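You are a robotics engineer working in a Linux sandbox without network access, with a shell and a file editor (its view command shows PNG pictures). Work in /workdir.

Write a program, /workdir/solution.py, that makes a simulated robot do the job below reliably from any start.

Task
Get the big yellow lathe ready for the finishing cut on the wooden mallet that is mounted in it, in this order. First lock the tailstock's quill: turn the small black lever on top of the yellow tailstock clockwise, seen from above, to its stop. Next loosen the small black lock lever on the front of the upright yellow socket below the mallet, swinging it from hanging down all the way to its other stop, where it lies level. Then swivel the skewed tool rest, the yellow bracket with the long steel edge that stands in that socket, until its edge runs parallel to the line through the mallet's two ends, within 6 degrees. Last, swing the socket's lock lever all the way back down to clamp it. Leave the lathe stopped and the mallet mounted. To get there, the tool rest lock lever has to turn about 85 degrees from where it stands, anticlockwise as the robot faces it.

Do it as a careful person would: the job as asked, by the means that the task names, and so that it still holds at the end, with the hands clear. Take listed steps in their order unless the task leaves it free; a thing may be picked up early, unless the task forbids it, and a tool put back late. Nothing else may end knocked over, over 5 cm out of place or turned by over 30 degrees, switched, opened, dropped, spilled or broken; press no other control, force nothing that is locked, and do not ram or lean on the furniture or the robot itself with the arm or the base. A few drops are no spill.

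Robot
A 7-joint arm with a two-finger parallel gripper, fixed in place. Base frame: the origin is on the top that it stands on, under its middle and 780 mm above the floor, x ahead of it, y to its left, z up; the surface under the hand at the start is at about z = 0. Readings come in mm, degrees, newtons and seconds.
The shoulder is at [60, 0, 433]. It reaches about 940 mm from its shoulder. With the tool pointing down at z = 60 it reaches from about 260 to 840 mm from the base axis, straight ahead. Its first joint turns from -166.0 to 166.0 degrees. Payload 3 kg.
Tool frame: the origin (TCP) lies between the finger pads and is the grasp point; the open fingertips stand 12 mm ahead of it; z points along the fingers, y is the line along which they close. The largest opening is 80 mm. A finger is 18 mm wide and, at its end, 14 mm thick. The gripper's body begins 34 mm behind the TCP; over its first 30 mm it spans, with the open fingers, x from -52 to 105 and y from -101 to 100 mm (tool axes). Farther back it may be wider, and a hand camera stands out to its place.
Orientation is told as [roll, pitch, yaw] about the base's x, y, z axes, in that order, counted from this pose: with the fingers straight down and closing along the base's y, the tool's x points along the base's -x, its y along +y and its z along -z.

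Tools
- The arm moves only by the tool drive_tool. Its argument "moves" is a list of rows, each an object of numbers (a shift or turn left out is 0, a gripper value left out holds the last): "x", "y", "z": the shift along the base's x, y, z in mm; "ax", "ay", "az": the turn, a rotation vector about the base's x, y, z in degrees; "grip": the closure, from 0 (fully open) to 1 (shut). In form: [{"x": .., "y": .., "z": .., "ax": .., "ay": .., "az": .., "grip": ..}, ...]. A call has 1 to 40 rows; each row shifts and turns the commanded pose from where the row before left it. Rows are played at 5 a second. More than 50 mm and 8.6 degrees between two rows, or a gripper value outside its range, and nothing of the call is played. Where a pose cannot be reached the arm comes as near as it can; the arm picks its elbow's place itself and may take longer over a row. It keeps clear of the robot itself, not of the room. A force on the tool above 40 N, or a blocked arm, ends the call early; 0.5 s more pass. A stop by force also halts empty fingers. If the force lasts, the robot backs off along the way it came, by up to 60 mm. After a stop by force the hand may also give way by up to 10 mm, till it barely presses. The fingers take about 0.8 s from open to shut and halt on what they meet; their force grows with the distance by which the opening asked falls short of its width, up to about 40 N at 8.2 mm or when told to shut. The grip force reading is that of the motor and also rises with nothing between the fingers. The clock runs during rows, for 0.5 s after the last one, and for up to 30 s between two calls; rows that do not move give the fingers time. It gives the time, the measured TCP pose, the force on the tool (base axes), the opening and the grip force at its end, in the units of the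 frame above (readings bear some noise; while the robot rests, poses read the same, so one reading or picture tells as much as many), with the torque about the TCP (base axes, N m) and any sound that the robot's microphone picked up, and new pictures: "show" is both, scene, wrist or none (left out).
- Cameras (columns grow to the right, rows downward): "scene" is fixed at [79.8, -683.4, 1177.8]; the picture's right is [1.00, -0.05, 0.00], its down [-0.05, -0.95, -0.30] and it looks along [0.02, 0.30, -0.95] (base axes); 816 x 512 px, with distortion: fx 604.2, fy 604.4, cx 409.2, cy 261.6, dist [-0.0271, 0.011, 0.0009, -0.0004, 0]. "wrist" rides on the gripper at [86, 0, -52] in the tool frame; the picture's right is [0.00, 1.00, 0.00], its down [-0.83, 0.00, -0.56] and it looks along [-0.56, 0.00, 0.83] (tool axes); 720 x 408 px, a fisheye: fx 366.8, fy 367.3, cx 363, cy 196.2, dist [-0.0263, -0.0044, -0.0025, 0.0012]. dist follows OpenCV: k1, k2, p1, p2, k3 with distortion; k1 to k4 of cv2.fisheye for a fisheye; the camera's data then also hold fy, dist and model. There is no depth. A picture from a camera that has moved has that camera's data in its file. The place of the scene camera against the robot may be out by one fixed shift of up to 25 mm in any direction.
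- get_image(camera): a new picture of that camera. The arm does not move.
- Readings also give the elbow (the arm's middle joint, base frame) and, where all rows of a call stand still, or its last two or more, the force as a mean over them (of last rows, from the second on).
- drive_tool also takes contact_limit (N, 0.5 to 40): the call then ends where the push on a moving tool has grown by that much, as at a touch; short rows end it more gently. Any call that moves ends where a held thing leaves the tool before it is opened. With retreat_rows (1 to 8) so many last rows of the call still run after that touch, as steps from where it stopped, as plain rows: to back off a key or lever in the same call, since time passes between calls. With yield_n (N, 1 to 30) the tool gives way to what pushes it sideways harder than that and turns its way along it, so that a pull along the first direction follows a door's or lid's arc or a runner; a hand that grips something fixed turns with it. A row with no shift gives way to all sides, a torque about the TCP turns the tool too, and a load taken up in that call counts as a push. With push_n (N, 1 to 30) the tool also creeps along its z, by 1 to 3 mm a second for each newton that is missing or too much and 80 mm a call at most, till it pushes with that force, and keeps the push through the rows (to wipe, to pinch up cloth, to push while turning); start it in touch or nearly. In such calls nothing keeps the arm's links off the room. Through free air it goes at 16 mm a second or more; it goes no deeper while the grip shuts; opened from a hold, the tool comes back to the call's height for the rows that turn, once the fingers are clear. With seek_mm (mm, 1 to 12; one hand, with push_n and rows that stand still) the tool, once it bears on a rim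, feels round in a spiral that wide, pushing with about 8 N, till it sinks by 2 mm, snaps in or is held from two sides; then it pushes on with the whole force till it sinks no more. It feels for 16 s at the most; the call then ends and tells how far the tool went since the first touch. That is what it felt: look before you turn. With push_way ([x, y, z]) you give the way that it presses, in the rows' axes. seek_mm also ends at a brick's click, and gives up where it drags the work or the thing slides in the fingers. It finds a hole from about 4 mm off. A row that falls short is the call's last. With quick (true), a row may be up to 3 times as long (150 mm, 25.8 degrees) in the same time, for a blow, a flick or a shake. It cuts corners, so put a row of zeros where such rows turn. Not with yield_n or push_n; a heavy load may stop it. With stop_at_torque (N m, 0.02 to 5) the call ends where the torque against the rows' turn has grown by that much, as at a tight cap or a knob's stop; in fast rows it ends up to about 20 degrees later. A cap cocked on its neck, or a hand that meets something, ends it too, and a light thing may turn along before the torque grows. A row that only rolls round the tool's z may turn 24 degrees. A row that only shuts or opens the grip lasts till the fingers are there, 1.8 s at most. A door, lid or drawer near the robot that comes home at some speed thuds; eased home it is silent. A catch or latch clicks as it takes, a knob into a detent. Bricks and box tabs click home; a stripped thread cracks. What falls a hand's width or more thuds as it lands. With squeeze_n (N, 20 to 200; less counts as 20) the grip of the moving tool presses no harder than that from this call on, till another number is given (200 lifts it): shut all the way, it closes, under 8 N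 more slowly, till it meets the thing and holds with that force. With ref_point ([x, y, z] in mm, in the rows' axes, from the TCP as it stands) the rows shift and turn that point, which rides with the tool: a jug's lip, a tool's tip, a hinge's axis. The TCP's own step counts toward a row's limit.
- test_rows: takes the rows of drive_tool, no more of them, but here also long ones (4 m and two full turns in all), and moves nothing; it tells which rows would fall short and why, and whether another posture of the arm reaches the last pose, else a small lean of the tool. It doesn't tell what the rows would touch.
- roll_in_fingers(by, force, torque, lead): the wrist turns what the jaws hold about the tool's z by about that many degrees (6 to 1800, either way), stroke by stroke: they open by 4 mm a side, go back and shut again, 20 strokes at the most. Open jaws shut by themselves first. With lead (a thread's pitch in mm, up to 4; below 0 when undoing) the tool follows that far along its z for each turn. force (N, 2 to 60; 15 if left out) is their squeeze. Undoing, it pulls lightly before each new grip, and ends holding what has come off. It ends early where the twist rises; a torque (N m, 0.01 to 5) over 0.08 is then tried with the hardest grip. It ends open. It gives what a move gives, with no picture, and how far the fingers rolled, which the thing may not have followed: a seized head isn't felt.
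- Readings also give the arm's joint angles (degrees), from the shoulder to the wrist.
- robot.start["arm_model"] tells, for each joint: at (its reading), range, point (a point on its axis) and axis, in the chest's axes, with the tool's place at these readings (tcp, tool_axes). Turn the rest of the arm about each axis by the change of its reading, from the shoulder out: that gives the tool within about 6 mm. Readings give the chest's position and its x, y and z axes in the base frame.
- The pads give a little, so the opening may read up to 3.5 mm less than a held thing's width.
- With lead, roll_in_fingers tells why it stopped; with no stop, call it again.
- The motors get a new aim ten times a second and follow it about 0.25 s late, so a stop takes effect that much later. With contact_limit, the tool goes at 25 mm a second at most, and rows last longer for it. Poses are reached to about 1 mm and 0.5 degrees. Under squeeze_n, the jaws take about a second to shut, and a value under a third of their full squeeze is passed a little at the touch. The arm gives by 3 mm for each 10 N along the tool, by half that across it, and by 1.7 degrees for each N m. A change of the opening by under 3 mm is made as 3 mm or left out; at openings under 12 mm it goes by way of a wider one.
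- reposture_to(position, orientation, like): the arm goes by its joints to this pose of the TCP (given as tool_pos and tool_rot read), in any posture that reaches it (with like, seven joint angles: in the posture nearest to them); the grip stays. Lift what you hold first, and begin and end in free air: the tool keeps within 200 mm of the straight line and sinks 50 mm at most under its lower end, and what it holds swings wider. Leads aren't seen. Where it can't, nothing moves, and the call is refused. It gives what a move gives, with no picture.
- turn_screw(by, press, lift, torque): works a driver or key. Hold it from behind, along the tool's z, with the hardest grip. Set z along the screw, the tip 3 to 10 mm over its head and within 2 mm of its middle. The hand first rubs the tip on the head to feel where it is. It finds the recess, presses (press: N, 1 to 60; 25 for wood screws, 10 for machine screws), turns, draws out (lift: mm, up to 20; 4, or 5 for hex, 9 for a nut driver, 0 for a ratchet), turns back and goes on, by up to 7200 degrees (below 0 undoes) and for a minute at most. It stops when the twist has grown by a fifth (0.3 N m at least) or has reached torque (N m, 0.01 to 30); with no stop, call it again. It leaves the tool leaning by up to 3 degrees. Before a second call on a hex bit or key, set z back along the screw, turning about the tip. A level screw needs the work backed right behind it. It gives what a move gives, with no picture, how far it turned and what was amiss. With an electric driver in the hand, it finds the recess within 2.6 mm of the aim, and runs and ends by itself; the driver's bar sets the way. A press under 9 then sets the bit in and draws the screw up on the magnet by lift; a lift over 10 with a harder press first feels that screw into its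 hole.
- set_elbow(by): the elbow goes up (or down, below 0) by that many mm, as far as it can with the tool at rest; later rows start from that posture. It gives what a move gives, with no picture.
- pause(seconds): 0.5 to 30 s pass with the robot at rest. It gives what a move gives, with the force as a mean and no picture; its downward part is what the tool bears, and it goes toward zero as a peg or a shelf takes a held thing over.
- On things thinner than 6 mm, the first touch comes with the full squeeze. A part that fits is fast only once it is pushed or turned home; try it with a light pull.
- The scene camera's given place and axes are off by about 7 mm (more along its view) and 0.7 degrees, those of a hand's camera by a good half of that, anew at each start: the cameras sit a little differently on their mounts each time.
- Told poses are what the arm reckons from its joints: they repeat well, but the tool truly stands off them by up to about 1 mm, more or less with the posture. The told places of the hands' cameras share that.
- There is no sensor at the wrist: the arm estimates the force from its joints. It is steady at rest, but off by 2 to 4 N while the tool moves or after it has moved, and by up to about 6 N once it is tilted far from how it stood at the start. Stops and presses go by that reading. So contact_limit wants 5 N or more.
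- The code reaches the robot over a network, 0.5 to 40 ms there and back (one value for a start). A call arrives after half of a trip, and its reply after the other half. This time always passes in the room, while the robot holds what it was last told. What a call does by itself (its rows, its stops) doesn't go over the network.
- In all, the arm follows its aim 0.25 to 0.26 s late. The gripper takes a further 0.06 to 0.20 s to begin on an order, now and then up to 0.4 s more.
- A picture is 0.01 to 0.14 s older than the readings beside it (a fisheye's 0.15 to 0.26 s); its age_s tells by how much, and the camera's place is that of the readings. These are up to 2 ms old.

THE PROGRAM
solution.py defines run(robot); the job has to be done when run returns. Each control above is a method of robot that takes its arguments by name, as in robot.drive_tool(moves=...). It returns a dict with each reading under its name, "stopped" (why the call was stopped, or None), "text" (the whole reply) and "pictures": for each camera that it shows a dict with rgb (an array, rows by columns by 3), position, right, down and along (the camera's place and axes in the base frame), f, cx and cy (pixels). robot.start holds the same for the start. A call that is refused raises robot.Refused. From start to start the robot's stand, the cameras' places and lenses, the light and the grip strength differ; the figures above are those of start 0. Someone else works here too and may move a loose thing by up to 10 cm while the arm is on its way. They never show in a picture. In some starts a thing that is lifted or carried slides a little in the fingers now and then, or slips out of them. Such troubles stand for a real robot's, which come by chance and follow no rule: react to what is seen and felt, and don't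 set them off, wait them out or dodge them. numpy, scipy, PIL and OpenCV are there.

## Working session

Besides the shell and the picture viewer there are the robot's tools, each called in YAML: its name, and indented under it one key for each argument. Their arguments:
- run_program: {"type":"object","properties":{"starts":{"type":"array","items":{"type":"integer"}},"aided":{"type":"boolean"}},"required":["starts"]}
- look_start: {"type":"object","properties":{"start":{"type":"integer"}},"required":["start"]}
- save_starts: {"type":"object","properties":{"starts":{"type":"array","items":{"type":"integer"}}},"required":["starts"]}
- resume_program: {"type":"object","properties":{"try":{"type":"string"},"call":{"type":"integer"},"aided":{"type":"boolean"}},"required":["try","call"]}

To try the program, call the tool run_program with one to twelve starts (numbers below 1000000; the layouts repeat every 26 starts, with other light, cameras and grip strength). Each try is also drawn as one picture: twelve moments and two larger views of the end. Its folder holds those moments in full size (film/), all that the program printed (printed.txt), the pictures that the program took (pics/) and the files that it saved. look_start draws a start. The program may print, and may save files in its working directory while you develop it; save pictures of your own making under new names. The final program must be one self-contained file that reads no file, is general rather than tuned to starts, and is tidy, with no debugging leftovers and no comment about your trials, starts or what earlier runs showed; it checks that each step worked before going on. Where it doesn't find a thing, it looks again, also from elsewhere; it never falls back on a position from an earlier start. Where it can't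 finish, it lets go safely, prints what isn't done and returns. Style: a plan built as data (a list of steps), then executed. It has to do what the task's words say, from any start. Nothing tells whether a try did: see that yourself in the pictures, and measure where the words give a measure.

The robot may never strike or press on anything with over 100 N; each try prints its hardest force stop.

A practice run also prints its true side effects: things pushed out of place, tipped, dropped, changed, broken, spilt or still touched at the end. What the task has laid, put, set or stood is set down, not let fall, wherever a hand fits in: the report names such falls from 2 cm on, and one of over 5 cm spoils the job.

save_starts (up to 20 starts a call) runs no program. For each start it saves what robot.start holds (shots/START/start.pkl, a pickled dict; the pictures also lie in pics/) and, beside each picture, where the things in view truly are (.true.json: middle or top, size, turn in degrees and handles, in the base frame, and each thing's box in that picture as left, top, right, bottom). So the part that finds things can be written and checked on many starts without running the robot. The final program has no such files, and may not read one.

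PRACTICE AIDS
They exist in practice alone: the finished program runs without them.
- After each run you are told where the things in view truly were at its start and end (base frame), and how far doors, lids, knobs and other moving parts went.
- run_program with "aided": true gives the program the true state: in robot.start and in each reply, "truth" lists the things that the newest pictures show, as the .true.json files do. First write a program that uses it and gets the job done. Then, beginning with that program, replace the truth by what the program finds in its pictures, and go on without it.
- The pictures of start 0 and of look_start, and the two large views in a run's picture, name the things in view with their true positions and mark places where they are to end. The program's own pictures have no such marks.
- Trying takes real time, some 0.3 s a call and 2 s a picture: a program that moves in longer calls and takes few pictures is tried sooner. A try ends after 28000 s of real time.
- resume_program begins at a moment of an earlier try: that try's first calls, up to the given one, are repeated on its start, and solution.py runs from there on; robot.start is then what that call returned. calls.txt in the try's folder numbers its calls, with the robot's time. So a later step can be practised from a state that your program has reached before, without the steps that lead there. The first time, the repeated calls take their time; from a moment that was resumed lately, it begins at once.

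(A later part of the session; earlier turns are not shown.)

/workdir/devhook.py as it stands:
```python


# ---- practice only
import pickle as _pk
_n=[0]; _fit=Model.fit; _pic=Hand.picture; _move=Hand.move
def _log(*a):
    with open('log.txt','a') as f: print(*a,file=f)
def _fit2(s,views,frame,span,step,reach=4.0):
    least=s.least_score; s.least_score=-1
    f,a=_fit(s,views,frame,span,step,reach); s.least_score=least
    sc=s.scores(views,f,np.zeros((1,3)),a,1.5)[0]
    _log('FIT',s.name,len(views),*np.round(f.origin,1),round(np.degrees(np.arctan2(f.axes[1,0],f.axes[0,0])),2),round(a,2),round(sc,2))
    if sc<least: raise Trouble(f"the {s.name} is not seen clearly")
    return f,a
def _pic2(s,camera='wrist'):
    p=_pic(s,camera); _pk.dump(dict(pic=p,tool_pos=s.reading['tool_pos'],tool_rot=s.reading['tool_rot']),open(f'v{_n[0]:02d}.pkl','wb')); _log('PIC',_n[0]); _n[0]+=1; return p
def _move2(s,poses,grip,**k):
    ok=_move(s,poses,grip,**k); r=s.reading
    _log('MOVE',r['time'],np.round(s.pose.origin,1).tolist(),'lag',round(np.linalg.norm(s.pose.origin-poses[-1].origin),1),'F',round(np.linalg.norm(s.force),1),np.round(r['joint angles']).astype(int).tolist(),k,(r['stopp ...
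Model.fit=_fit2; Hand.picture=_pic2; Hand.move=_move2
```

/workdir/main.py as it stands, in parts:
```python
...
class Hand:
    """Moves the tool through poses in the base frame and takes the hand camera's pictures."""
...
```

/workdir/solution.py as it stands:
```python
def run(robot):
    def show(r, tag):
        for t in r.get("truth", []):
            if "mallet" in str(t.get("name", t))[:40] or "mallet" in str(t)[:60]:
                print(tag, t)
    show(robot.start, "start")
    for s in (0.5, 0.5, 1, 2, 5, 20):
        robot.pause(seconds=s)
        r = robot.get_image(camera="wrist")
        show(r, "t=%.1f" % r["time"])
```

run_program:
  starts: [426]
  aided: true

```text
start 426: the program crashed; ended at 1 s after 2 calls; force stops 0; side effects: none; picture: runs/027_start426/film.png
truly, at the start (base frame, mm): quill lock lever middle [105.0, -699.0, 410.0], turned to 80.0 degrees (shut 0.0, open 90.0); tool rest lock lever middle [167.0, -376.0, 201.0], turned to 0.0 degrees (shut 0.0, open 90.0); tool rest middle [221.0, -420.0, 318.0], turned to 19.7 degrees (shut -25.0, open 25.0); hexagon bar middle [478.0, -222.0, 476.0], turned -132.0 degrees; wire brush middle [524.0, -231.0, 480.0], turned -106.0 degrees; direction knob middle [431.0, -160.0, 407.0], turned to -30.0 degrees (shut -30.0, open 30.0); mallet blank middle [303.0, -481.0, 349.0], turned 42.0 degrees; small spanner middle [557.0, -273.0, 470.0], turned -120.0 degrees; indexing bar middle [509.0, -156.0, 475.0], turned -135.0 degrees; headstock mat middle [549.0, -219.0, 467.0], turned -135.0 degrees; stop button middle [436.0, -178.0, 305.0], slid to -0.0 (shut 0.0, open 4.0); centre drift middle [597.0, -175.0, 474.0], turned -110.0 degrees; spindle lock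 knob middle [503.0, -88.0, 370.0], turned to 0.0 degrees (shut 0.0, open 90.0); start button middle [473.0, -141.0, 305.0], slid to -0.0 (shut 0.0, open 4.0); live centre middle [171.0, -607.0, 350.0], turned to 0.0 degrees (shut 0.0, open 360.0); tool rest post middle [208.0, -417.0, 213.0], slid to 0.0 (shut -24.0, open 25.0)
truly, at the end (base frame, mm): quill lock lever middle [105.0, -699.0, 410.0], turned to 80.0 degrees (shut 0.0, open 90.0); tool rest lock lever middle [167.0, -376.0, 201.0], turned to 0.0 degrees (shut 0.0, open 90.0); tool rest middle [221.0, -420.0, 318.0], turned to 19.7 degrees (shut -25.0, open 25.0); hexagon bar middle [478.0, -222.0, 476.0], turned -132.0 degrees; wire brush middle [524.0, -231.0, 480.0], turned -106.0 degrees; direction knob middle [431.0, -160.0, 407.0], turned to -30.0 degrees (shut -30.0, open 30.0); mallet blank middle [303.0, -481.0, 349.0], turned 42.0 degrees; small spanner middle [557.0, -273.0, 470.0], turned -120.0 degrees; indexing bar middle [509.0, -156.0, 475.0], turned -135.0 degrees; headstock mat middle [549.0, -219.0, 467.0], turned -135.0 degrees; stop button middle [436.0, -178.0, 305.0], slid to -0.0 (shut 0.0, open 4.0); centre drift middle [597.0, -175.0, 474.0], turned -110.0 degrees; spindle lock knob middle [503.0, -88.0, 370.0], turned to 0.0 degrees (shut 0.0, open 90.0); start button middle [473.0, -141.0, 305.0], slid to -0.0 (shut 0.0, open 4.0); live centre middle [171.0, -607.0, 350.0], turned to 0.0 degrees (shut 0.0, open 360.0); tool rest post middle [208.0, -417.0, 213.0], slid to 0.0 (shut -24.0, open 25.0)
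truly, parts that move: quill lock lever turns from 0 (shut) to 90 (open) degrees: 80 at the start, 80 to 80 on the way, 80 at the end; tool rest lock lever turns from 0 (shut) to 90 (open) degrees: 0 at the start, 0 to 0 on the way, 0 at the end; tool rest turns from -25 (shut) to 25 (open) degrees: 19.7 at the start, 19.7 to 19.7 on the way, 19.7 at the end; direction knob turns from -30 (shut) to 30 (open) degrees: -30 at the start, -30 to -30 on the way, -30 at the end; stop button slides from 0 (shut) to 4 (open) mm: -0 at the start, -0 to -0 on the way, -0 at the end; spindle lock knob turns from 0 (shut) to 90 (open) degrees: 0 at the start, 0 to 0 on the way, 0 at the end; start button slides from 0 (shut) to 4 (open) mm: -0 at the start, -0 to -0 on the way, -0 at the end; live centre turns from 0 (shut) to 360 (open) degrees: 0 at the start, 0 to 0 on the way, 0 at the end
start {'name': 'mallet blank', 'centre': [303.0, -481.0, 349.0], 'size': [108.0, 108.0, 321.0], 'yaw': 42.0, 'tilt': 90, 'foot_top_z': [294.0, 404.0]}
Traceback (most recent call last):
  File "solution.py", line 10, in run
    show(r, "t=%.1f" % r["time"])
                       ~^^^^^^^^
KeyError: 'time'
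```

```bash
cd /workdir && cat > idle.py <<'EOF'
def run(robot):
    def show(r, tag):
        for t in r.get("truth", []):
            if t.get("name") == "mallet blank":
                print(tag, t["centre"], t["yaw"], t["tilt"], t["foot_top_z"])
    show(robot.start, "start")
    for s in (2, 5, 10, 20, 30, 30, 30):
        t = robot.pause(seconds=s)["time"]
        show(robot.get_image(camera="wrist"), "t=%.1f" % t)
EOF
cp idle.py solution.py
```

```text
(no output)
```

run_program:
  starts: [426]
  aided: true

```text
start 426: the program ran to its end; ended at 131 s after 14 calls; force stops 0; side effects: none; picture: runs/028_start426/film.png
truly, at the start (base frame, mm): quill lock lever middle [105.0, -699.0, 410.0], turned to 80.0 degrees (shut 0.0, open 90.0); tool rest lock lever middle [167.0, -376.0, 201.0], turned to 0.0 degrees (shut 0.0, open 90.0); tool rest middle [221.0, -420.0, 318.0], turned to 19.7 degrees (shut -25.0, open 25.0); hexagon bar middle [478.0, -222.0, 476.0], turned -132.0 degrees; wire brush middle [524.0, -231.0, 480.0], turned -106.0 degrees; direction knob middle [431.0, -160.0, 407.0], turned to -30.0 degrees (shut -30.0, open 30.0); mallet blank middle [303.0, -481.0, 349.0], turned 42.0 degrees; small spanner middle [557.0, -273.0, 470.0], turned -120.0 degrees; indexing bar middle [509.0, -156.0, 475.0], turned -135.0 degrees; headstock mat middle [549.0, -219.0, 467.0], turned -135.0 degrees; stop button middle [436.0, -178.0, 305.0], slid to -0.0 (shut 0.0, open 4.0); centre drift middle [597.0, -175.0, 474.0], turned -110.0 degrees; spindle lock knob middle [503.0, -88.0, 370.0], turned to 0.0 degrees (shut 0.0, open 90.0); start button middle [473.0, -141.0, 305.0], slid to -0.0 (shut 0.0, open 4.0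); live centre middle [171.0, -607.0, 350.0], turned to 0.0 degrees (shut 0.0, open 360.0); tool rest post middle [208.0, -417.0, 213.0], slid to 0.0 (shut -24.0, open 25.0)
truly, at the end (base frame, mm): quill lock lever middle [105.0, -699.0, 410.0], turned to 80.0 degrees (shut 0.0, open 90.0); tool rest lock lever middle [167.0, -376.0, 201.0], turned to 0.0 degrees (shut 0.0, open 90.0); tool rest middle [221.0, -420.0, 318.0], turned to 19.7 degrees (shut -25.0, open 25.0); hexagon bar middle [478.0, -222.0, 476.0], turned -132.0 degrees; wire brush middle [524.0, -231.0, 480.0], turned -106.0 degrees; direction knob middle [431.0, -160.0, 407.0], turned to -30.0 degrees (shut -30.0, open 30.0); mallet blank middle [303.0, -481.0, 349.0], turned 42.0 degrees; small spanner middle [557.0, -273.0, 470.0], turned -120.0 degrees; indexing bar middle [509.0, -156.0, 475.0], turned -135.0 degrees; headstock mat middle [549.0, -219.0, 467.0], turned -135.0 degrees; stop button middle [436.0, -178.0, 305.0], slid to -0.0 (shut 0.0, open 4.0); centre drift middle [597.0, -175.0, 474.0], turned -110.0 degrees; spindle lock knob middle [503.0, -88.0, 370.0], turned to 0.0 degrees (shut 0.0, open 90.0); start button middle [473.0, -141.0, 305.0], slid to -0.0 (shut 0.0, open 4.0); live centre middle [171.0, -607.0, 350.0], turned to 0.0 degrees (shut 0.0, open 360.0); tool rest post middle [208.0, -417.0, 213.0], slid to 0.0 (shut -24.0, open 25.0)
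truly, parts that move: quill lock lever turns from 0 (shut) to 90 (open) degrees: 80 at the start, 80 to 80 on the way, 80 at the end; tool rest lock lever turns from 0 (shut) to 90 (open) degrees: 0 at the start, 0 to 0 on the way, 0 at the end; tool rest turns from -25 (shut) to 25 (open) degrees: 19.7 at the start, 19.7 to 19.7 on the way, 19.7 at the end; direction knob turns from -30 (shut) to 30 (open) degrees: -30 at the start, -30 to -30 on the way, -30 at the end; stop button slides from 0 (shut) to 4 (open) mm: -0 at the start, -0 to -0 on the way, -0 at the end; spindle lock knob turns from 0 (shut) to 90 (open) degrees: 0 at the start, 0 to 0 on the way, 0 at the end; start button slides from 0 (shut) to 4 (open) mm: -0 at the start, -0 to -0 on the way, -0 at the end; live centre turns from 0 (shut) to 360 (open) degrees: 0 at the start, 0 to 0 on the way, 0 at the end
start [303.0, -481.0, 349.0] 42.0 90 [294.0, 404.0]
t=2.6 [303.0, -481.0, 349.0] 42.0 90 [294.0, 404.0]
t=8.1 [303.0, -481.0, 349.0] 42.0 90 [294.0, 404.0]
t=18.6 [303.0, -481.0, 349.0] 42.0 90 [294.0, 404.0]
t=39.1 [303.0, -481.0, 349.0] 42.0 90 [294.0, 404.0]
t=69.6 [303.0, -481.0, 349.0] 42.0 90 [294.0, 404.0]
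t=100.1 [303.0, -481.0, 349.0] 42.0 90 [294.0, 404.0]
t=130.7 [303.0, -481.0, 349.0] 42.0 90 [294.0, 404.0]
```

```bash
cd /workdir && cat > truthhook.py <<'EOF'

_last={}
def _truth(r,tag):
    for t in r.get('truth',[]) or []:
        if t['name'] in ('mallet blank','tool rest','quill lock lever','tool rest lock lever','tool rest post','tailstock quill','lathe spindle','live centre'):
            v={k:x for k,x in t.items() if k not in ('name','box')}
            if _last.get(t['name'])!=v:
                _last[t['name']]=v; _log('TRUE',tag,t['name'],v)
_move3=Hand.move
def _move4(s,poses,grip,**k):
    ok=_move3(s,poses,grip,**k)
    if k: _log('   force',s.reading['ft_force'])
    return ok
Hand.move=_move4
def _pic3(s,camera='wrist'):
    s.reading=s.robot.pause(seconds=0.5)
    r=s.robot.get_image(camera=camera); _truth(r,s.reading['time']); _log('PIC')
    return r['pictures'][camera]
Hand.picture=_pic3
_run=run
def run(robot):
    _truth(robot.start,0); _run(robot)
EOF
cat main.py devhook.py truthhook.py > solution.py
```

```text
(no output)
```

run_program:
  starts: [426]
  aided: true

```text
start 426: the program ran to its end; ended at 115 s after 106 calls; force stops 0; side effects: none; picture: runs/029_start426/film.png
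truly, at the start (base frame, mm): quill lock lever middle [105.0, -699.0, 410.0], turned to 80.0 degrees (shut 0.0, open 90.0); tool rest lock lever middle [167.0, -376.0, 201.0], turned to 0.0 degrees (shut 0.0, open 90.0); tool rest middle [221.0, -420.0, 318.0], turned to 19.7 degrees (shut -25.0, open 25.0); hexagon bar middle [478.0, -222.0, 476.0], turned -132.0 degrees; wire brush middle [524.0, -231.0, 480.0], turned -106.0 degrees; direction knob middle [431.0, -160.0, 407.0], turned to -30.0 degrees (shut -30.0, open 30.0); mallet blank middle [303.0, -481.0, 349.0], turned 42.0 degrees; small spanner middle [557.0, -273.0, 470.0], turned -120.0 degrees; indexing bar middle [509.0, -156.0, 475.0], turned -135.0 degrees; headstock mat middle [549.0, -219.0, 467.0], turned -135.0 degrees; stop button middle [436.0, -178.0, 305.0], slid to -0.0 (shut 0.0, open 4.0); centre drift middle [597.0, -175.0, 474.0], turned -110.0 degrees; spindle lock knob middle [503.0, -88.0, 370.0], turned to 0.0 degrees (shut 0.0, open 90.0); start button middle [473.0, -141.0, 305.0], slid to -0.0 (shut 0.0, open 4.0); live centre middle [171.0, -607.0, 350.0], turned to 0.0 degrees (shut 0.0, open 360.0); tool rest post middle [208.0, -417.0, 213.0], slid to 0.0 (shut -24.0, open 25.0)
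truly, at the end (base frame, mm): quill lock lever middle [103.0, -715.0, 410.0], turned to 0.0 degrees (shut 0.0, open 90.0); tool rest lock lever middle [167.0, -375.0, 201.0], turned to -0.0 degrees (shut 0.0, open 90.0); tool rest middle [219.0, -424.0, 317.0], turned to -3.4 degrees (shut -25.0, open 25.0); live centre middle [170.0, -607.0, 350.0], turned to -0.2 degrees (shut 0.0, open 360.0); mallet blank middle [300.0, -478.0, 350.0], turned -34.0 degrees; tailstock quill middle [110.0, -668.0, 350.0], slid to -0.2 (shut -40.0, open 40.0); tool rest post middle [208.0, -417.0, 211.0], slid to -1.6 (shut -24.0, open 25.0); tailstock door middle [39.0, -668.0, 292.0], turned to -0.0 degrees (shut 0.0, open 100.0); hexagon bar middle [478.0, -222.0, 476.0], turned -132.0 degrees; wire brush middle [524.0, -231.0, 480.0], turned -106.0 degrees; small spanner middle [557.0, -273.0, 470.0], turned -120.0 degrees; direction knob middle [431.0, -160.0, 407.0], turned to -30.0 degrees (shut -30.0, open 30.0); tool rest banjo middle [257.0, -471.0, 131.0], slid to 1.1 (shut -30.0, open 70.0); blow gun middle [615.0, -493.0, 394.0], turned -135.0 degrees; headstock mat middle [549.0, -219.0, 467.0], turned -135.0 degrees
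truly, parts that move: quill lock lever turns from 0 (shut) to 90 (open) degrees: 80 at the start, -0 to 80 on the way, 0 at the end; tool rest lock lever turns from 0 (shut) to 90 (open) degrees: 0 at the start, 0 to 90 on the way, -0 at the end; tool rest turns from -25 (shut) to 25 (open) degrees: 19.7 at the start, -3.4 to 19.7 on the way, -3.4 at the end; direction knob turns from -30 (shut) to 30 (open) degrees: -30 at the start, -30 to -30 on the way, -30 at the end; stop button slides from 0 (shut) to 4 (open) mm: -0 at the start, -0 to -0 on the way, -0 at the end; spindle lock knob turns from 0 (shut) to 90 (open) degrees: 0 at the start, 0 to 0 on the way, 0 at the end; start button slides from 0 (shut) to 4 (open) mm: -0 at the start, -0 to -0 on the way, -0 at the end; live centre turns from 0 (shut) to 360 (open) degrees: 0 at the start, -0.2 to 0 on the way, -0.2 at the end
Done: quill locked, tool rest clamped 0.3 degrees off the mallet's axis.
```

```bash
cd /workdir && cp main.py solution.py && grep -v '^PIC' runs/029_start426/log.txt | sed -E 's/\[[-0-9, ]+\] (\{)/\1/' | cut -c1-260
```

```text
TRUE 0 quill lock lever {'centre': [105.0, -699.0, 410.0], 'handles': [[128.0, -686.0, 422.0]], 'moves': 'turns', 'axis': [0.0, 0.0, 1.0], 'pivot': [95.0, -706.0, 387.0], 'now': 80.0, 'shut_open': [0.0, 90.0]}
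TRUE 0 tool rest lock lever {'centre': [167.0, -376.0, 201.0], 'handles': [[161.0, -370.0, 176.0]], 'moves': 'turns', 'axis': [-0.71, 0.71, 0.0], 'pivot': [188.0, -397.0, 215.0], 'now': 0.0, 'shut_open': [0.0, 90.0]}
TRUE 0 tool rest {'centre': [221.0, -420.0, 318.0], 'handles': [[184.0, -537.0, 343.0]], 'moves': 'turns', 'axis': [0.0, 0.0, 1.0], 'pivot': [208.0, -417.0, 270.0], 'now': 19.7, 'shut_open': [-25.0, 25.0]}
TRUE 0 mallet blank {'centre': [303.0, -481.0, 349.0], 'size': [108.0, 108.0, 321.0], 'yaw': 42.0, 'tilt': 90, 'foot_top_z': [294.0, 404.0]}
TRUE 0 live centre {'centre': [171.0, -607.0, 350.0], 'moves': 'turns', 'axis': [-0.71, -0.71, 0.0], 'pivot': [170.0, -608.0, 350.0], 'now': 0.0, 'shut_open': [0.0, 360.0]}
TRUE 0 tool rest post {'centre': [208.0, -417.0, 213.0], 'handles': [[208.0, -417.0, 286.0]], 'moves': 'slides', 'axis': [0.0, 0.0, 1.0], 'now': 0.0, 'shut_open': [-24.0, 25.0]}
MOVE 9.4 [208.3, -494.1, 559.0] lag 1.0 F 1.2 {} 
TRUE 10.4 tailstock quill {'centre': [110.0, -668.0, 350.0], 'moves': 'slides', 'axis': [0.71, 0.71, 0.0], 'now': -0.2, 'shut_open': [-40.0, 40.0]}
FIT open gripper 1 209.4 -497.9 555.5 136.2 0.14 0.82
FIT mallet 1 209.9 -422.9 0.0 46.0 -1.35 0.27
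MOVE 16.4 [106.4, -694.4, 494.7] lag 0.7 F 0.9 {} 
FIT quill lever 2 93.8 -705.2 419.7 44.65 -13.85 0.73
MOVE 20.0 [106.2, -694.2, 494.2] lag 1.0 F 1.2 {} 
FIT quill lever 1 93.8 -705.2 419.6 44.65 -13.76 0.7
MOVE 22.6 [114.1, -660.0, 479.9] lag 0.5 F 1.6 {} 
MOVE 25.5 [114.8, -660.0, 419.1] lag 1.2 F 1.6 {'contact_limit': 10} 
   force [0.3, -0.1, 1.6]
MOVE 29.1 [140.9, -724.2, 418.6] lag 2.9 F 6.8 {'contact_limit': 25} 
   force [3.1, 6.0, -0.8]
MOVE 29.9 [140.3, -726.2, 418.5] lag 3.5 F 6.9 {'contact_limit': 20} 
   force [3.7, 5.8, -0.6]
MOVE 30.6 [139.3, -728.3, 418.6] lag 3.7 F 5.7 {'contact_limit': 20} 
   force [2.3, 5.2, -0.8]
MOVE 31.3 [138.0, -730.8, 418.7] lag 3.6 F 6.6 {'contact_limit': 20} 
   force [4.0, 5.2, 0.1]
MOVE 32.0 [138.3, -731.8, 418.2] lag 5.8 F 14.2 {'contact_limit': 20} 
   force [8.1, 11.6, 0.7]
MOVE 32.7 [138.7, -732.2, 418.4] lag 8.2 F 18.4 {'contact_limit': 20} 
   force [9.5, 15.7, 0.7]
MOVE 34.2 [139.9, -722.3, 479.6] lag 0.6 F 1.5 {} 
MOVE 37.1 [106.0, -694.3, 494.6] lag 0.5 F 1.6 {} 
TRUE 38.1 quill lock lever {'centre': [103.0, -715.0, 410.0], 'handles': [[120.0, -735.0, 422.0]], 'moves': 'turns', 'axis': [0.0, 0.0, 1.0], 'pivot': [95.0, -706.0, 387.0], 'now': -0.0, 'shut_open': [0.0, 90.0]}
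TRUE 38.1 tool rest lock lever {'centre': [167.0, -375.0, 201.0], 'handles': [[161.0, -370.0, 176.0]], 'moves': 'turns', 'axis': [-0.71, 0.71, 0.0], 'pivot': [188.0, -396.0, 215.0], 'now': 0.0, 'shut_open': [0.0, 90.0]}
TRUE 38.1 tool rest {'centre': [221.0, -420.0, 318.0], 'handles': [[183.0, -537.0, 343.0]], 'moves': 'turns', 'axis': [0.0, 0.0, 1.0], 'pivot': [208.0, -417.0, 270.0], 'now': 19.4, 'shut_open': [-25.0, 25.0]}
TRUE 38.1 live centre {'centre': [171.0, -607.0, 350.0], 'moves': 'turns', 'axis': [-0.71, -0.71, 0.0], 'pivot': [170.0, -608.0, 350.0], 'now': -0.1, 'shut_open': [0.0, 360.0]}
TRUE 38.1 mallet blank {'centre': [303.0, -481.0, 349.0], 'size': [108.0, 108.0, 321.0], 'yaw': 28.0, 'tilt': 90, 'foot_top_z': [294.0, 404.0]}
FIT quill lever 1 93.8 -705.2 419.7 44.65 -93.7 0.54
MOVE 41.7 [39.6, -435.0, 260.2] lag 1.2 F 3.0 {} 
FIT socket lever 2 207.7 -419.7 215.0 44.65 -5.7 0.65
MOVE 45.8 [39.7, -434.9, 260.2] lag 1.2 F 3.0 {} 
FIT socket lever 1 207.7 -419.7 215.2 44.65 -4.21 0.68
MOVE 48.4 [122.0, -388.1, 190.1] lag 1.3 F 4.2 {} 
MOVE 50.5 [156.0, -391.4, 170.3] lag 1.4 F 4.7 {'contact_limit': 10} 
   force [-3.4, -0.8, 3.1]
MOVE 51.8 [122.2, -422.1, 178.6] lag 5.0 F 7.6 {} 
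MOVE 53.0 [91.9, -417.0, 193.7] lag 2.2 F 2.5 {} 
MOVE 54.1 [40.2, -434.6, 260.8] lag 1.7 F 1.7 {} 
TRUE 55.1 tool rest lock lever {'centre': [158.0, -384.0, 208.0], 'handles': [[137.0, -394.0, 196.0]], 'moves': 'turns', 'axis': [-0.71, 0.71, 0.0], 'pivot': [188.0, -396.0, 215.0], 'now': 60.6, 'shut_open': [0.0, 90.0]}
TRUE 55.1 tool rest {'centre': [220.0, -421.0, 319.0], 'handles': [[173.0, -534.0, 343.0]], 'moves': 'turns', 'axis': [0.0, 0.0, 1.0], 'pivot': [208.0, -417.0, 270.0], 'now': 14.7, 'shut_open': [-25.0, 25.0]}
TRUE 55.1 tool rest post {'centre': [208.0, -417.0, 213.0], 'handles': [[208.0, -417.0, 286.0]], 'moves': 'slides', 'axis': [0.0, 0.0, 1.0], 'now': 0.2, 'shut_open': [-24.0, 25.0]}
TRUE 55.1 live centre {'centre': [170.0, -607.0, 350.0], 'moves': 'turns', 'axis': [-0.71, -0.71, 0.0], 'pivot': [170.0, -608.0, 350.0], 'now': -0.2, 'shut_open': [0.0, 360.0]}
TRUE 55.1 mallet blank {'centre': [300.0, -478.0, 350.0], 'size': [108.0, 108.0, 321.0], 'yaw': -34.0, 'tilt': 90, 'foot_top_z': [296.0, 404.0]}
FIT socket lever 1 207.7 -419.7 215.1 44.65 58.19 0.59
MOVE 56.0 [39.7, -434.7, 260.6] lag 1.5 F 1.8 {} 
FIT socket lever 1 207.7 -419.7 215.1 44.65 58.25 0.59
MOVE 58.4 [90.2, -419.0, 179.0] lag 1.1 F 3.9 {} 
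MOVE 60.5 [124.9, -421.6, 159.1] lag 1.6 F 4.1 {'contact_limit': 10} 
   force [-3.4, -0.9, 2.2]
MOVE 62.4 [111.5, -433.5, 185.5] lag 2.9 F 7.8 {'contact_limit': 25} 
   force [-3.2, 4.3, -5.6]
MOVE 63.1 [111.1, -433.6, 187.6] lag 3.3 F 7.2 {'contact_limit': 20} 
   force [-2.7, 4.0, -5.4]
MOVE 63.9 [110.7, -433.7, 190.2] lag 3.4 F 7.5 {'contact_limit': 20} 
   force [-2.9, 2.5, -6.5]
MOVE 64.6 [110.5, -434.3, 192.5] lag 3.2 F 7.4 {'contact_limit': 20} 
   force [-3.0, 2.6, -6.3]
MOVE 65.3 [110.2, -434.2, 193.9] lag 4.1 F 10.3 {'contact_limit': 20} 
   force [-3.9, 2.3, -9.3]
MOVE 66.0 [110.1, -434.1, 194.3] lag 5.8 F 19.2 {'contact_limit': 20} 
   force [-5.4, 3.2, -18.1]
MOVE 67.1 [77.5, -431.9, 206.3] lag 0.9 F 3.0 {} 
MOVE 68.0 [40.1, -434.8, 260.5] lag 1.3 F 3.1 {} 
TRUE 69.0 tool rest lock lever {'centre': [157.0, -385.0, 215.0], 'handles': [[134.0, -397.0, 215.0]], 'moves': 'turns', 'axis': [-0.71, 0.71, 0.0], 'pivot': [188.0, -396.0, 215.0], 'now': 90.0, 'shut_open': [0.0, 90.0]}
TRUE 69.0 tool rest {'centre': [220.0, -421.0, 318.0], 'handles': [[173.0, -534.0, 342.0]], 'moves': 'turns', 'axis': [0.0, 0.0, 1.0], 'pivot': [208.0, -417.0, 269.0], 'now': 14.7, 'shut_open': [-25.0, 25.0]}
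TRUE 69.0 tool rest post {'centre': [208.0, -417.0, 212.0], 'handles': [[208.0, -417.0, 285.0]], 'moves': 'slides', 'axis': [0.0, 0.0, 1.0], 'now': -0.7, 'shut_open': [-24.0, 25.0]}
FIT socket lever 1 207.7 -419.7 215.0 44.65 89.6 0.65
MOVE 72.9 [206.5, -489.7, 560.0] lag 0.7 F 1.3 {} 
FIT mallet 1 204.8 -419.8 0.0 44.65 1.06 0.38
FIT tool rest 1 208.2 -420.2 215.0 44.65 19.3 0.7
MOVE 76.5 [240.0, -310.2, 450.1] lag 0.1 F 1.8 {} 
MOVE 81.2 [240.1, -310.0, 345.7] lag 0.7 F 2.3 {'contact_limit': 10} 
   force [0.8, -0.9, 2.0]
MOVE 83.9 [278.6, -348.9, 345.3] lag 0.6 F 1.0 {'contact_limit': 12} 
   force [-0.9, -0.1, 0.3]
MOVE 85.4 [267.3, -336.6, 465.3] lag 1.5 F 0.9 {} 
MOVE 87.1 [205.9, -489.2, 560.4] lag 1.0 F 0.5 {} 
TRUE 88.1 tool rest {'centre': [219.0, -424.0, 317.0], 'handles': [[139.0, -518.0, 342.0]], 'moves': 'turns', 'axis': [0.0, 0.0, 1.0], 'pivot': [208.0, -417.0, 269.0], 'now': -3.4, 'shut_open': [-25.0, 25.0]}
TRUE 88.1 tool rest post {'centre': [208.0, -417.0, 212.0], 'handles': [[208.0, -417.0, 285.0]], 'moves': 'slides', 'axis': [0.0, 0.0, 1.0], 'now': -1.1, 'shut_open': [-24.0, 25.0]}
FIT mallet 1 205.4 -419.8 0.0 44.65 1.08 0.39
FIT tool rest 1 207.9 -419.9 215.0 44.65 1.24 0.67
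MOVE 89.4 [206.1, -489.0, 560.4] lag 1.2 F 0.4 {} 
FIT mallet 1 205.2 -419.9 0.0 44.65 1.11 0.39
FIT tool rest 1 207.9 -419.8 215.0 44.65 1.22 0.66
MOVE 94.4 [40.1, -435.6, 260.5] lag 0.7 F 3.7 {} 
FIT socket lever 1 207.7 -419.7 214.8 44.65 89.82 0.63
MOVE 96.5 [77.5, -448.8, 259.0] lag 1.7 F 3.9 {} 
MOVE 98.7 [112.2, -452.0, 238.1] lag 1.4 F 4.2 {'contact_limit': 10} 
   force [-3.1, -1.2, 2.6]
MOVE 102.6 [131.9, -432.1, 170.2] lag 2.7 F 11.7 {'contact_limit': 25} 
   force [-7.1, -4.9, 7.9]
MOVE 103.3 [133.7, -430.4, 169.3] lag 2.6 F 11.6 {'contact_limit': 20} 
   force [-7.0, -6.0, 7.0]
MOVE 104.1 [134.9, -429.3, 168.7] lag 3.2 F 11.8 {'contact_limit': 20} 
   force [-7.4, -6.4, 6.6]
MOVE 104.8 [136.6, -427.4, 168.2] lag 3.3 F 11.1 {'contact_limit': 20} 
   force [-6.7, -6.4, 6.2]
MOVE 105.5 [137.5, -426.4, 168.2] lag 4.4 F 13.5 {'contact_limit': 20} 
   force [-9.4, -9.0, 3.6]
MOVE 106.2 [137.8, -426.0, 168.3] lag 6.4 F 18.3 {'contact_limit': 20} 
   force [-13.1, -11.8, 5.0]
MOVE 106.9 [138.0, -425.3, 168.5] lag 8.4 F 22.7 {'contact_limit': 20} 
   force [-15.0, -16.6, 3.9]
MOVE 108.2 [98.1, -428.6, 189.5] lag 1.4 F 3.8 {} 
MOVE 109.3 [40.0, -434.7, 260.3] lag 1.4 F 2.1 {} 
TRUE 110.3 tool rest lock lever {'centre': [167.0, -375.0, 201.0], 'handles': [[161.0, -370.0, 176.0]], 'moves': 'turns', 'axis': [-0.71, 0.71, 0.0], 'pivot': [188.0, -396.0, 215.0], 'now': -0.0, 'shut_open': [0.0, 90.0]}
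TRUE 110.3 tool rest {'centre': [219.0, -424.0, 317.0], 'handles': [[139.0, -518.0, 341.0]], 'moves': 'turns', 'axis': [0.0, 0.0, 1.0], 'pivot': [208.0, -417.0, 268.0], 'now': -3.4, 'shut_open': [-25.0, 25.0]}
TRUE 110.3 tool rest post {'centre': [208.0, -417.0, 211.0], 'handles': [[208.0, -417.0, 284.0]], 'moves': 'slides', 'axis': [0.0, 0.0, 1.0], 'now': -1.6, 'shut_open': [-24.0, 25.0]}
FIT socket lever 1 207.7 -419.7 215.4 44.65 -4.44 0.66
MOVE 114.1 [206.0, -489.5, 559.9] lag 0.6 F 1.0 {} 
FIT mallet 1 205.3 -419.6 0.0 44.65 1.0 0.38
FIT tool rest 1 207.6 -419.6 215.0 44.65 1.26 0.66
```

```bash
cd /workdir && cat > probe.py <<'EOF'
def run(robot):
    print(robot.start["text"][:900])
    r = robot.get_image(camera="wrist")
    for t in r.get("truth", []):
        if t["name"] == "quill lock lever":
            print(t)
EOF
cp probe.py solution.py
```

```text
(no output)
```

resume_program:
  try: "026_start426"
  call: 22
  aided: true

```text
start 426: the program ran to its end; ended at 35 s after 1 calls; force stops 0; side effects: none; picture: runs/030_start426/film.png
truly, at the start (base frame, mm): quill lock lever middle [105.0, -699.0, 410.0], turned to 80.0 degrees (shut 0.0, open 90.0); tool rest lock lever middle [167.0, -376.0, 201.0], turned to 0.0 degrees (shut 0.0, open 90.0); tool rest middle [221.0, -420.0, 318.0], turned to 19.7 degrees (shut -25.0, open 25.0); hexagon bar middle [478.0, -222.0, 476.0], turned -132.0 degrees; wire brush middle [524.0, -231.0, 480.0], turned -106.0 degrees; direction knob middle [431.0, -160.0, 407.0], turned to -30.0 degrees (shut -30.0, open 30.0); mallet blank middle [303.0, -481.0, 349.0], turned 42.0 degrees; small spanner middle [557.0, -273.0, 470.0], turned -120.0 degrees; indexing bar middle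 [509.0, -156.0, 475.0], turned -135.0 degrees; headstock mat middle [549.0, -219.0, 467.0], turned -135.0 degrees; stop button middle [436.0, -178.0, 305.0], slid to -0.0 (shut 0.0, open 4.0); centre drift middle [597.0, -175.0, 474.0], turned -110.0 degrees; spindle lock knob middle [503.0, -88.0, 370.0], turned to 0.0 degrees (shut 0.0, open 90.0); start button middle [473.0, -141.0, 305.0], slid to -0.0 (shut 0.0, open 4.0); live centre middle [171.0, -607.0, 350.0], turned to 0.0 degrees (shut 0.0, open 360.0); tool rest post middle [208.0, -417.0, 213.0], slid to 0.0 (shut -24.0, open 25.0)
truly, at the end (base frame, mm): quill lock lever middle [103.0, -715.0, 410.0], turned to -0.0 degrees (shut 0.0, open 90.0); tool rest lock lever middle [167.0, -375.0, 201.0], turned to 0.0 degrees (shut 0.0, open 90.0); tool rest middle [221.0, -420.0, 318.0], turned to 19.4 degrees (shut -25.0, open 25.0); tailstock quill middle [110.0, -668.0, 350.0], slid to -0.2 (shut -40.0, open 40.0); live centre middle [171.0, -607.0, 350.0], turned to -0.1 degrees (shut 0.0, open 360.0); tailstock door middle [39.0, -668.0, 292.0], turned to -0.0 degrees (shut 0.0, open 100.0); tailstock hand wheel middle [-34.0, -815.0, 348.0], turned to -14.1 degrees (shut -3600.0, open 3600.0); tailstock middle [51.0, -721.0, 203.0], slid to 0.0 (shut -160.0, open 200.0); mallet blank middle [303.0, -481.0, 349.0], turned 29.0 degrees; tailstock lock lever middle [-98.0, -732.0, 155.0], turned to -0.0 degrees (shut 0.0, open 55.0); tool rest post middle [208.0, -417.0, 213.0], slid to 0.0 (shut -24.0, open 25.0); tool rest banjo middle [257.0, -471.0, 131.0], slid to 1.1 (shut -30.0, open 70.0); banjo lock lever middle [95.0, -431.0, 115.0], turned to -0.0 degrees (shut 0.0, open 50.0); banjo clamp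 block middle [275.0, -490.0, 84.0], slid to -2.3 (shut -170.0, open 130.0)
truly, parts that move: quill lock lever turns from 0 (shut) to 90 (open) degrees: 80 at the start, -0 to 80 on the way, -0 at the end; tool rest lock lever turns from 0 (shut) to 90 (open) degrees: 0 at the start, 0 to 0 on the way, 0 at the end; tool rest turns from -25 (shut) to 25 (open) degrees: 19.7 at the start, 19.4 to 19.7 on the way, 19.4 at the end; direction knob turns from -30 (shut) to 30 (open) degrees: -30 at the start, -30 to -30 on the way, -30 at the end; stop button slides from 0 (shut) to 4 (open) mm: -0 at the start, -0 to -0 on the way, -0 at the end; spindle lock knob turns from 0 (shut) to 90 (open) degrees: 0 at the start, 0 to 0 on the way, 0 at the end; start button slides from 0 (shut) to 4 (open) mm: -0 at the start, -0 to -0 on the way, -0 at the end; live centre turns from 0 (shut) to 360 (open) degrees: 0 at the start, -0.1 to 0 on the way, -0.1 at the end
time: 35.3
tool_pos: [139.3, -734.0, 417.1]
tool_rot: [-0.1, 0.0, -148.5]
ft_force: [-0.2, 0.7, 0.4]
moment: [0.09, -0.12, 0.04]
gripper_width: 0.0
gripper_force: 31.1
joint angles: [-52.8, 49.0, -53.8, 64.1, 37.7, 83.5, 48.7]
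elbow: [171.0, -255.9, 604.1]
joints allow a turn about the tool's z of: [70.0, -270.0]
chest position: [0.1, 0.1, 433.1]
chest axes: [[1.0, 0.0, 0.0], [0.0, 1.0, 0.0], [0.0, 0.0, 1.0]]
stopped in row 1: the force on the tool changed by as much as was asked; the commanded pose now lies on the row's line, as far along as the tool got
{'name': 'quill lock lever', 'centre': [103.0, -715.0, 410.0], 'handles': [[120.0, -735.0, 422.0]], 'moves': 'turns', 'axis': [0.0, 0.0, 1.0], 'pivot': [95.0, -706.0, 387.0], 'now': -0.0, 'shut_open': [0.0, 90.0]}
```

resume_program:
  try: "026_start426"
  call: 21
  aided: true

```text
start 426: the program ran to its end; ended at 34 s after 1 calls; force stops 0; side effects: quill lock is still touched; picture: runs/031_start426/film.png
truly, at the start (base frame, mm): quill lock lever middle [105.0, -699.0, 410.0], turned to 80.0 degrees (shut 0.0, open 90.0); tool rest lock lever middle [167.0, -376.0, 201.0], turned to 0.0 degrees (shut 0.0, open 90.0); tool rest middle [221.0, -420.0, 318.0], turned to 19.7 degrees (shut -25.0, open 25.0); hexagon bar middle [478.0, -222.0, 476.0], turned -132.0 degrees; wire brush middle [524.0, -231.0, 480.0], turned -106.0 degrees; direction knob middle [431.0, -160.0, 407.0], turned to -30.0 degrees (shut -30.0, open 30.0); mallet blank middle [303.0, -481.0, 349.0], turned 42.0 degrees; small spanner middle [557.0, -273.0, 470.0], turned -120.0 degrees; indexing bar middle [509.0, -156.0, 475.0], turned -135.0 degrees; headstock mat middle [549.0, -219.0, 467.0], turned -135.0 degrees; stop button middle [436.0, -178.0, 305.0], slid to -0.0 (shut 0.0, open 4.0); centre drift middle [597.0, -175.0, 474.0], turned -110.0 degrees; spindle lock knob middle [503.0, -88.0, 370.0], turned to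 0.0 degrees (shut 0.0, open 90.0); start button middle [473.0, -141.0, 305.0], slid to -0.0 (shut 0.0, open 4.0); live centre middle [171.0, -607.0, 350.0], turned to 0.0 degrees (shut 0.0, open 360.0); tool rest post middle [208.0, -417.0, 213.0], slid to 0.0 (shut -24.0, open 25.0)
truly, at the end (base frame, mm): quill lock lever middle [103.0, -715.0, 410.0], turned to -0.0 degrees (shut 0.0, open 90.0); tool rest lock lever middle [167.0, -375.0, 201.0], turned to 0.0 degrees (shut 0.0, open 90.0); tool rest middle [221.0, -420.0, 318.0], turned to 19.4 degrees (shut -25.0, open 25.0); tailstock quill middle [110.0, -668.0, 350.0], slid to -0.2 (shut -40.0, open 40.0); live centre middle [171.0, -607.0, 350.0], turned to -0.1 degrees (shut 0.0, open 360.0); tailstock door middle [39.0, -668.0, 292.0], turned to -0.0 degrees (shut 0.0, open 100.0); tailstock hand wheel middle [-34.0, -815.0, 348.0], turned to -14.1 degrees (shut -3600.0, open 3600.0); tailstock middle [51.0, -721.0, 203.0], slid to 0.0 (shut -160.0, open 200.0); mallet blank middle [303.0, -481.0, 349.0], turned 34.0 degrees; tailstock lock lever middle [-98.0, -732.0, 155.0], turned to -0.0 degrees (shut 0.0, open 55.0); tool rest post middle [208.0, -417.0, 213.0], slid to 0.0 (shut -24.0, open 25.0); tool rest banjo middle [257.0, -471.0, 131.0], slid to 1.0 (shut -30.0, open 70.0); banjo lock lever middle [95.0, -431.0, 115.0], turned to -0.0 degrees (shut 0.0, open 50.0); banjo clamp block middle [275.0, -490.0, 84.0], slid to -2.3 (shut -170.0, open 130.0)
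truly, parts that move: quill lock lever turns from 0 (shut) to 90 (open) degrees: 80 at the start, -0 to 80 on the way, -0 at the end; tool rest lock lever turns from 0 (shut) to 90 (open) degrees: 0 at the start, 0 to 0 on the way, 0 at the end; tool rest turns from -25 (shut) to 25 (open) degrees: 19.7 at the start, 19.4 to 19.7 on the way, 19.4 at the end; direction knob turns from -30 (shut) to 30 (open) degrees: -30 at the start, -30 to -30 on the way, -30 at the end; stop button slides from 0 (shut) to 4 (open) mm: -0 at the start, -0 to -0 on the way, -0 at the end; spindle lock knob turns from 0 (shut) to 90 (open) degrees: 0 at the start, 0 to 0 on the way, 0 at the end; start button slides from 0 (shut) to 4 (open) mm: -0 at the start, -0 to -0 on the way, -0 at the end; live centre turns from 0 (shut) to 360 (open) degrees: 0 at the start, -0.1 to 0 on the way, -0.1 at the end
time: 34.2
tool_pos: [138.4, -731.8, 418.5]
tool_rot: [0.0, 0.1, -146.2]
ft_force: [7.2, 12.4, 0.4]
moment: [0.09, 0.03, -0.11]
gripper_width: 0.0
gripper_force: 31.0
joint angles: [-52.5, 48.5, -53.9, 64.9, 37.6, 83.3, 46.2]
elbow: [171.0, -253.9, 606.1]
joints allow a turn about the tool's z of: [80.0, -270.0]
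chest position: [0.1, 0.2, 433.1]
chest axes: [[1.0, 0.0, -0.0001], [0.0, 1.0, -0.0002], [0.0001, 0.0002, 1.0]]
{'name': 'quill lock lever', 'centre': [103.0, -715.0, 410.0], 'handles': [[120.0, -735.0, 422.0]], 'moves': 'turns', 'axis': [0.0, 0.0, 1.0], 'pivot': [95.0, -706.0, 387.0], 'now': -0.0, 'shut_open': [0.0, 90.0]}
```

```bash
cd /workdir && cp main.py solution.py && cmp solution.py runs/026_start426/solution.py && echo "same as the batch just run" && python3 -m pyflakes solution.py 2>&1 | head; grep -nE "open\(|pickle|truth|imwrite|TODO" solution.py; awk 'length>120' solution.py | wc -l; python3 -c "
print([ (s, s%26) for s in (780,1041,2057,3124,4009,5000,6041,7110,8153,9035,10709,99999)])"
```

```text
same as the batch just run
python3.13: No module named pyflakes
0
[(780, 0), (1041, 1), (2057, 3), (3124, 4), (4009, 5), (5000, 8), (6041, 9), (7110, 12), (8153, 15), (9035, 13), (10709, 23), (99999, 3)]
```

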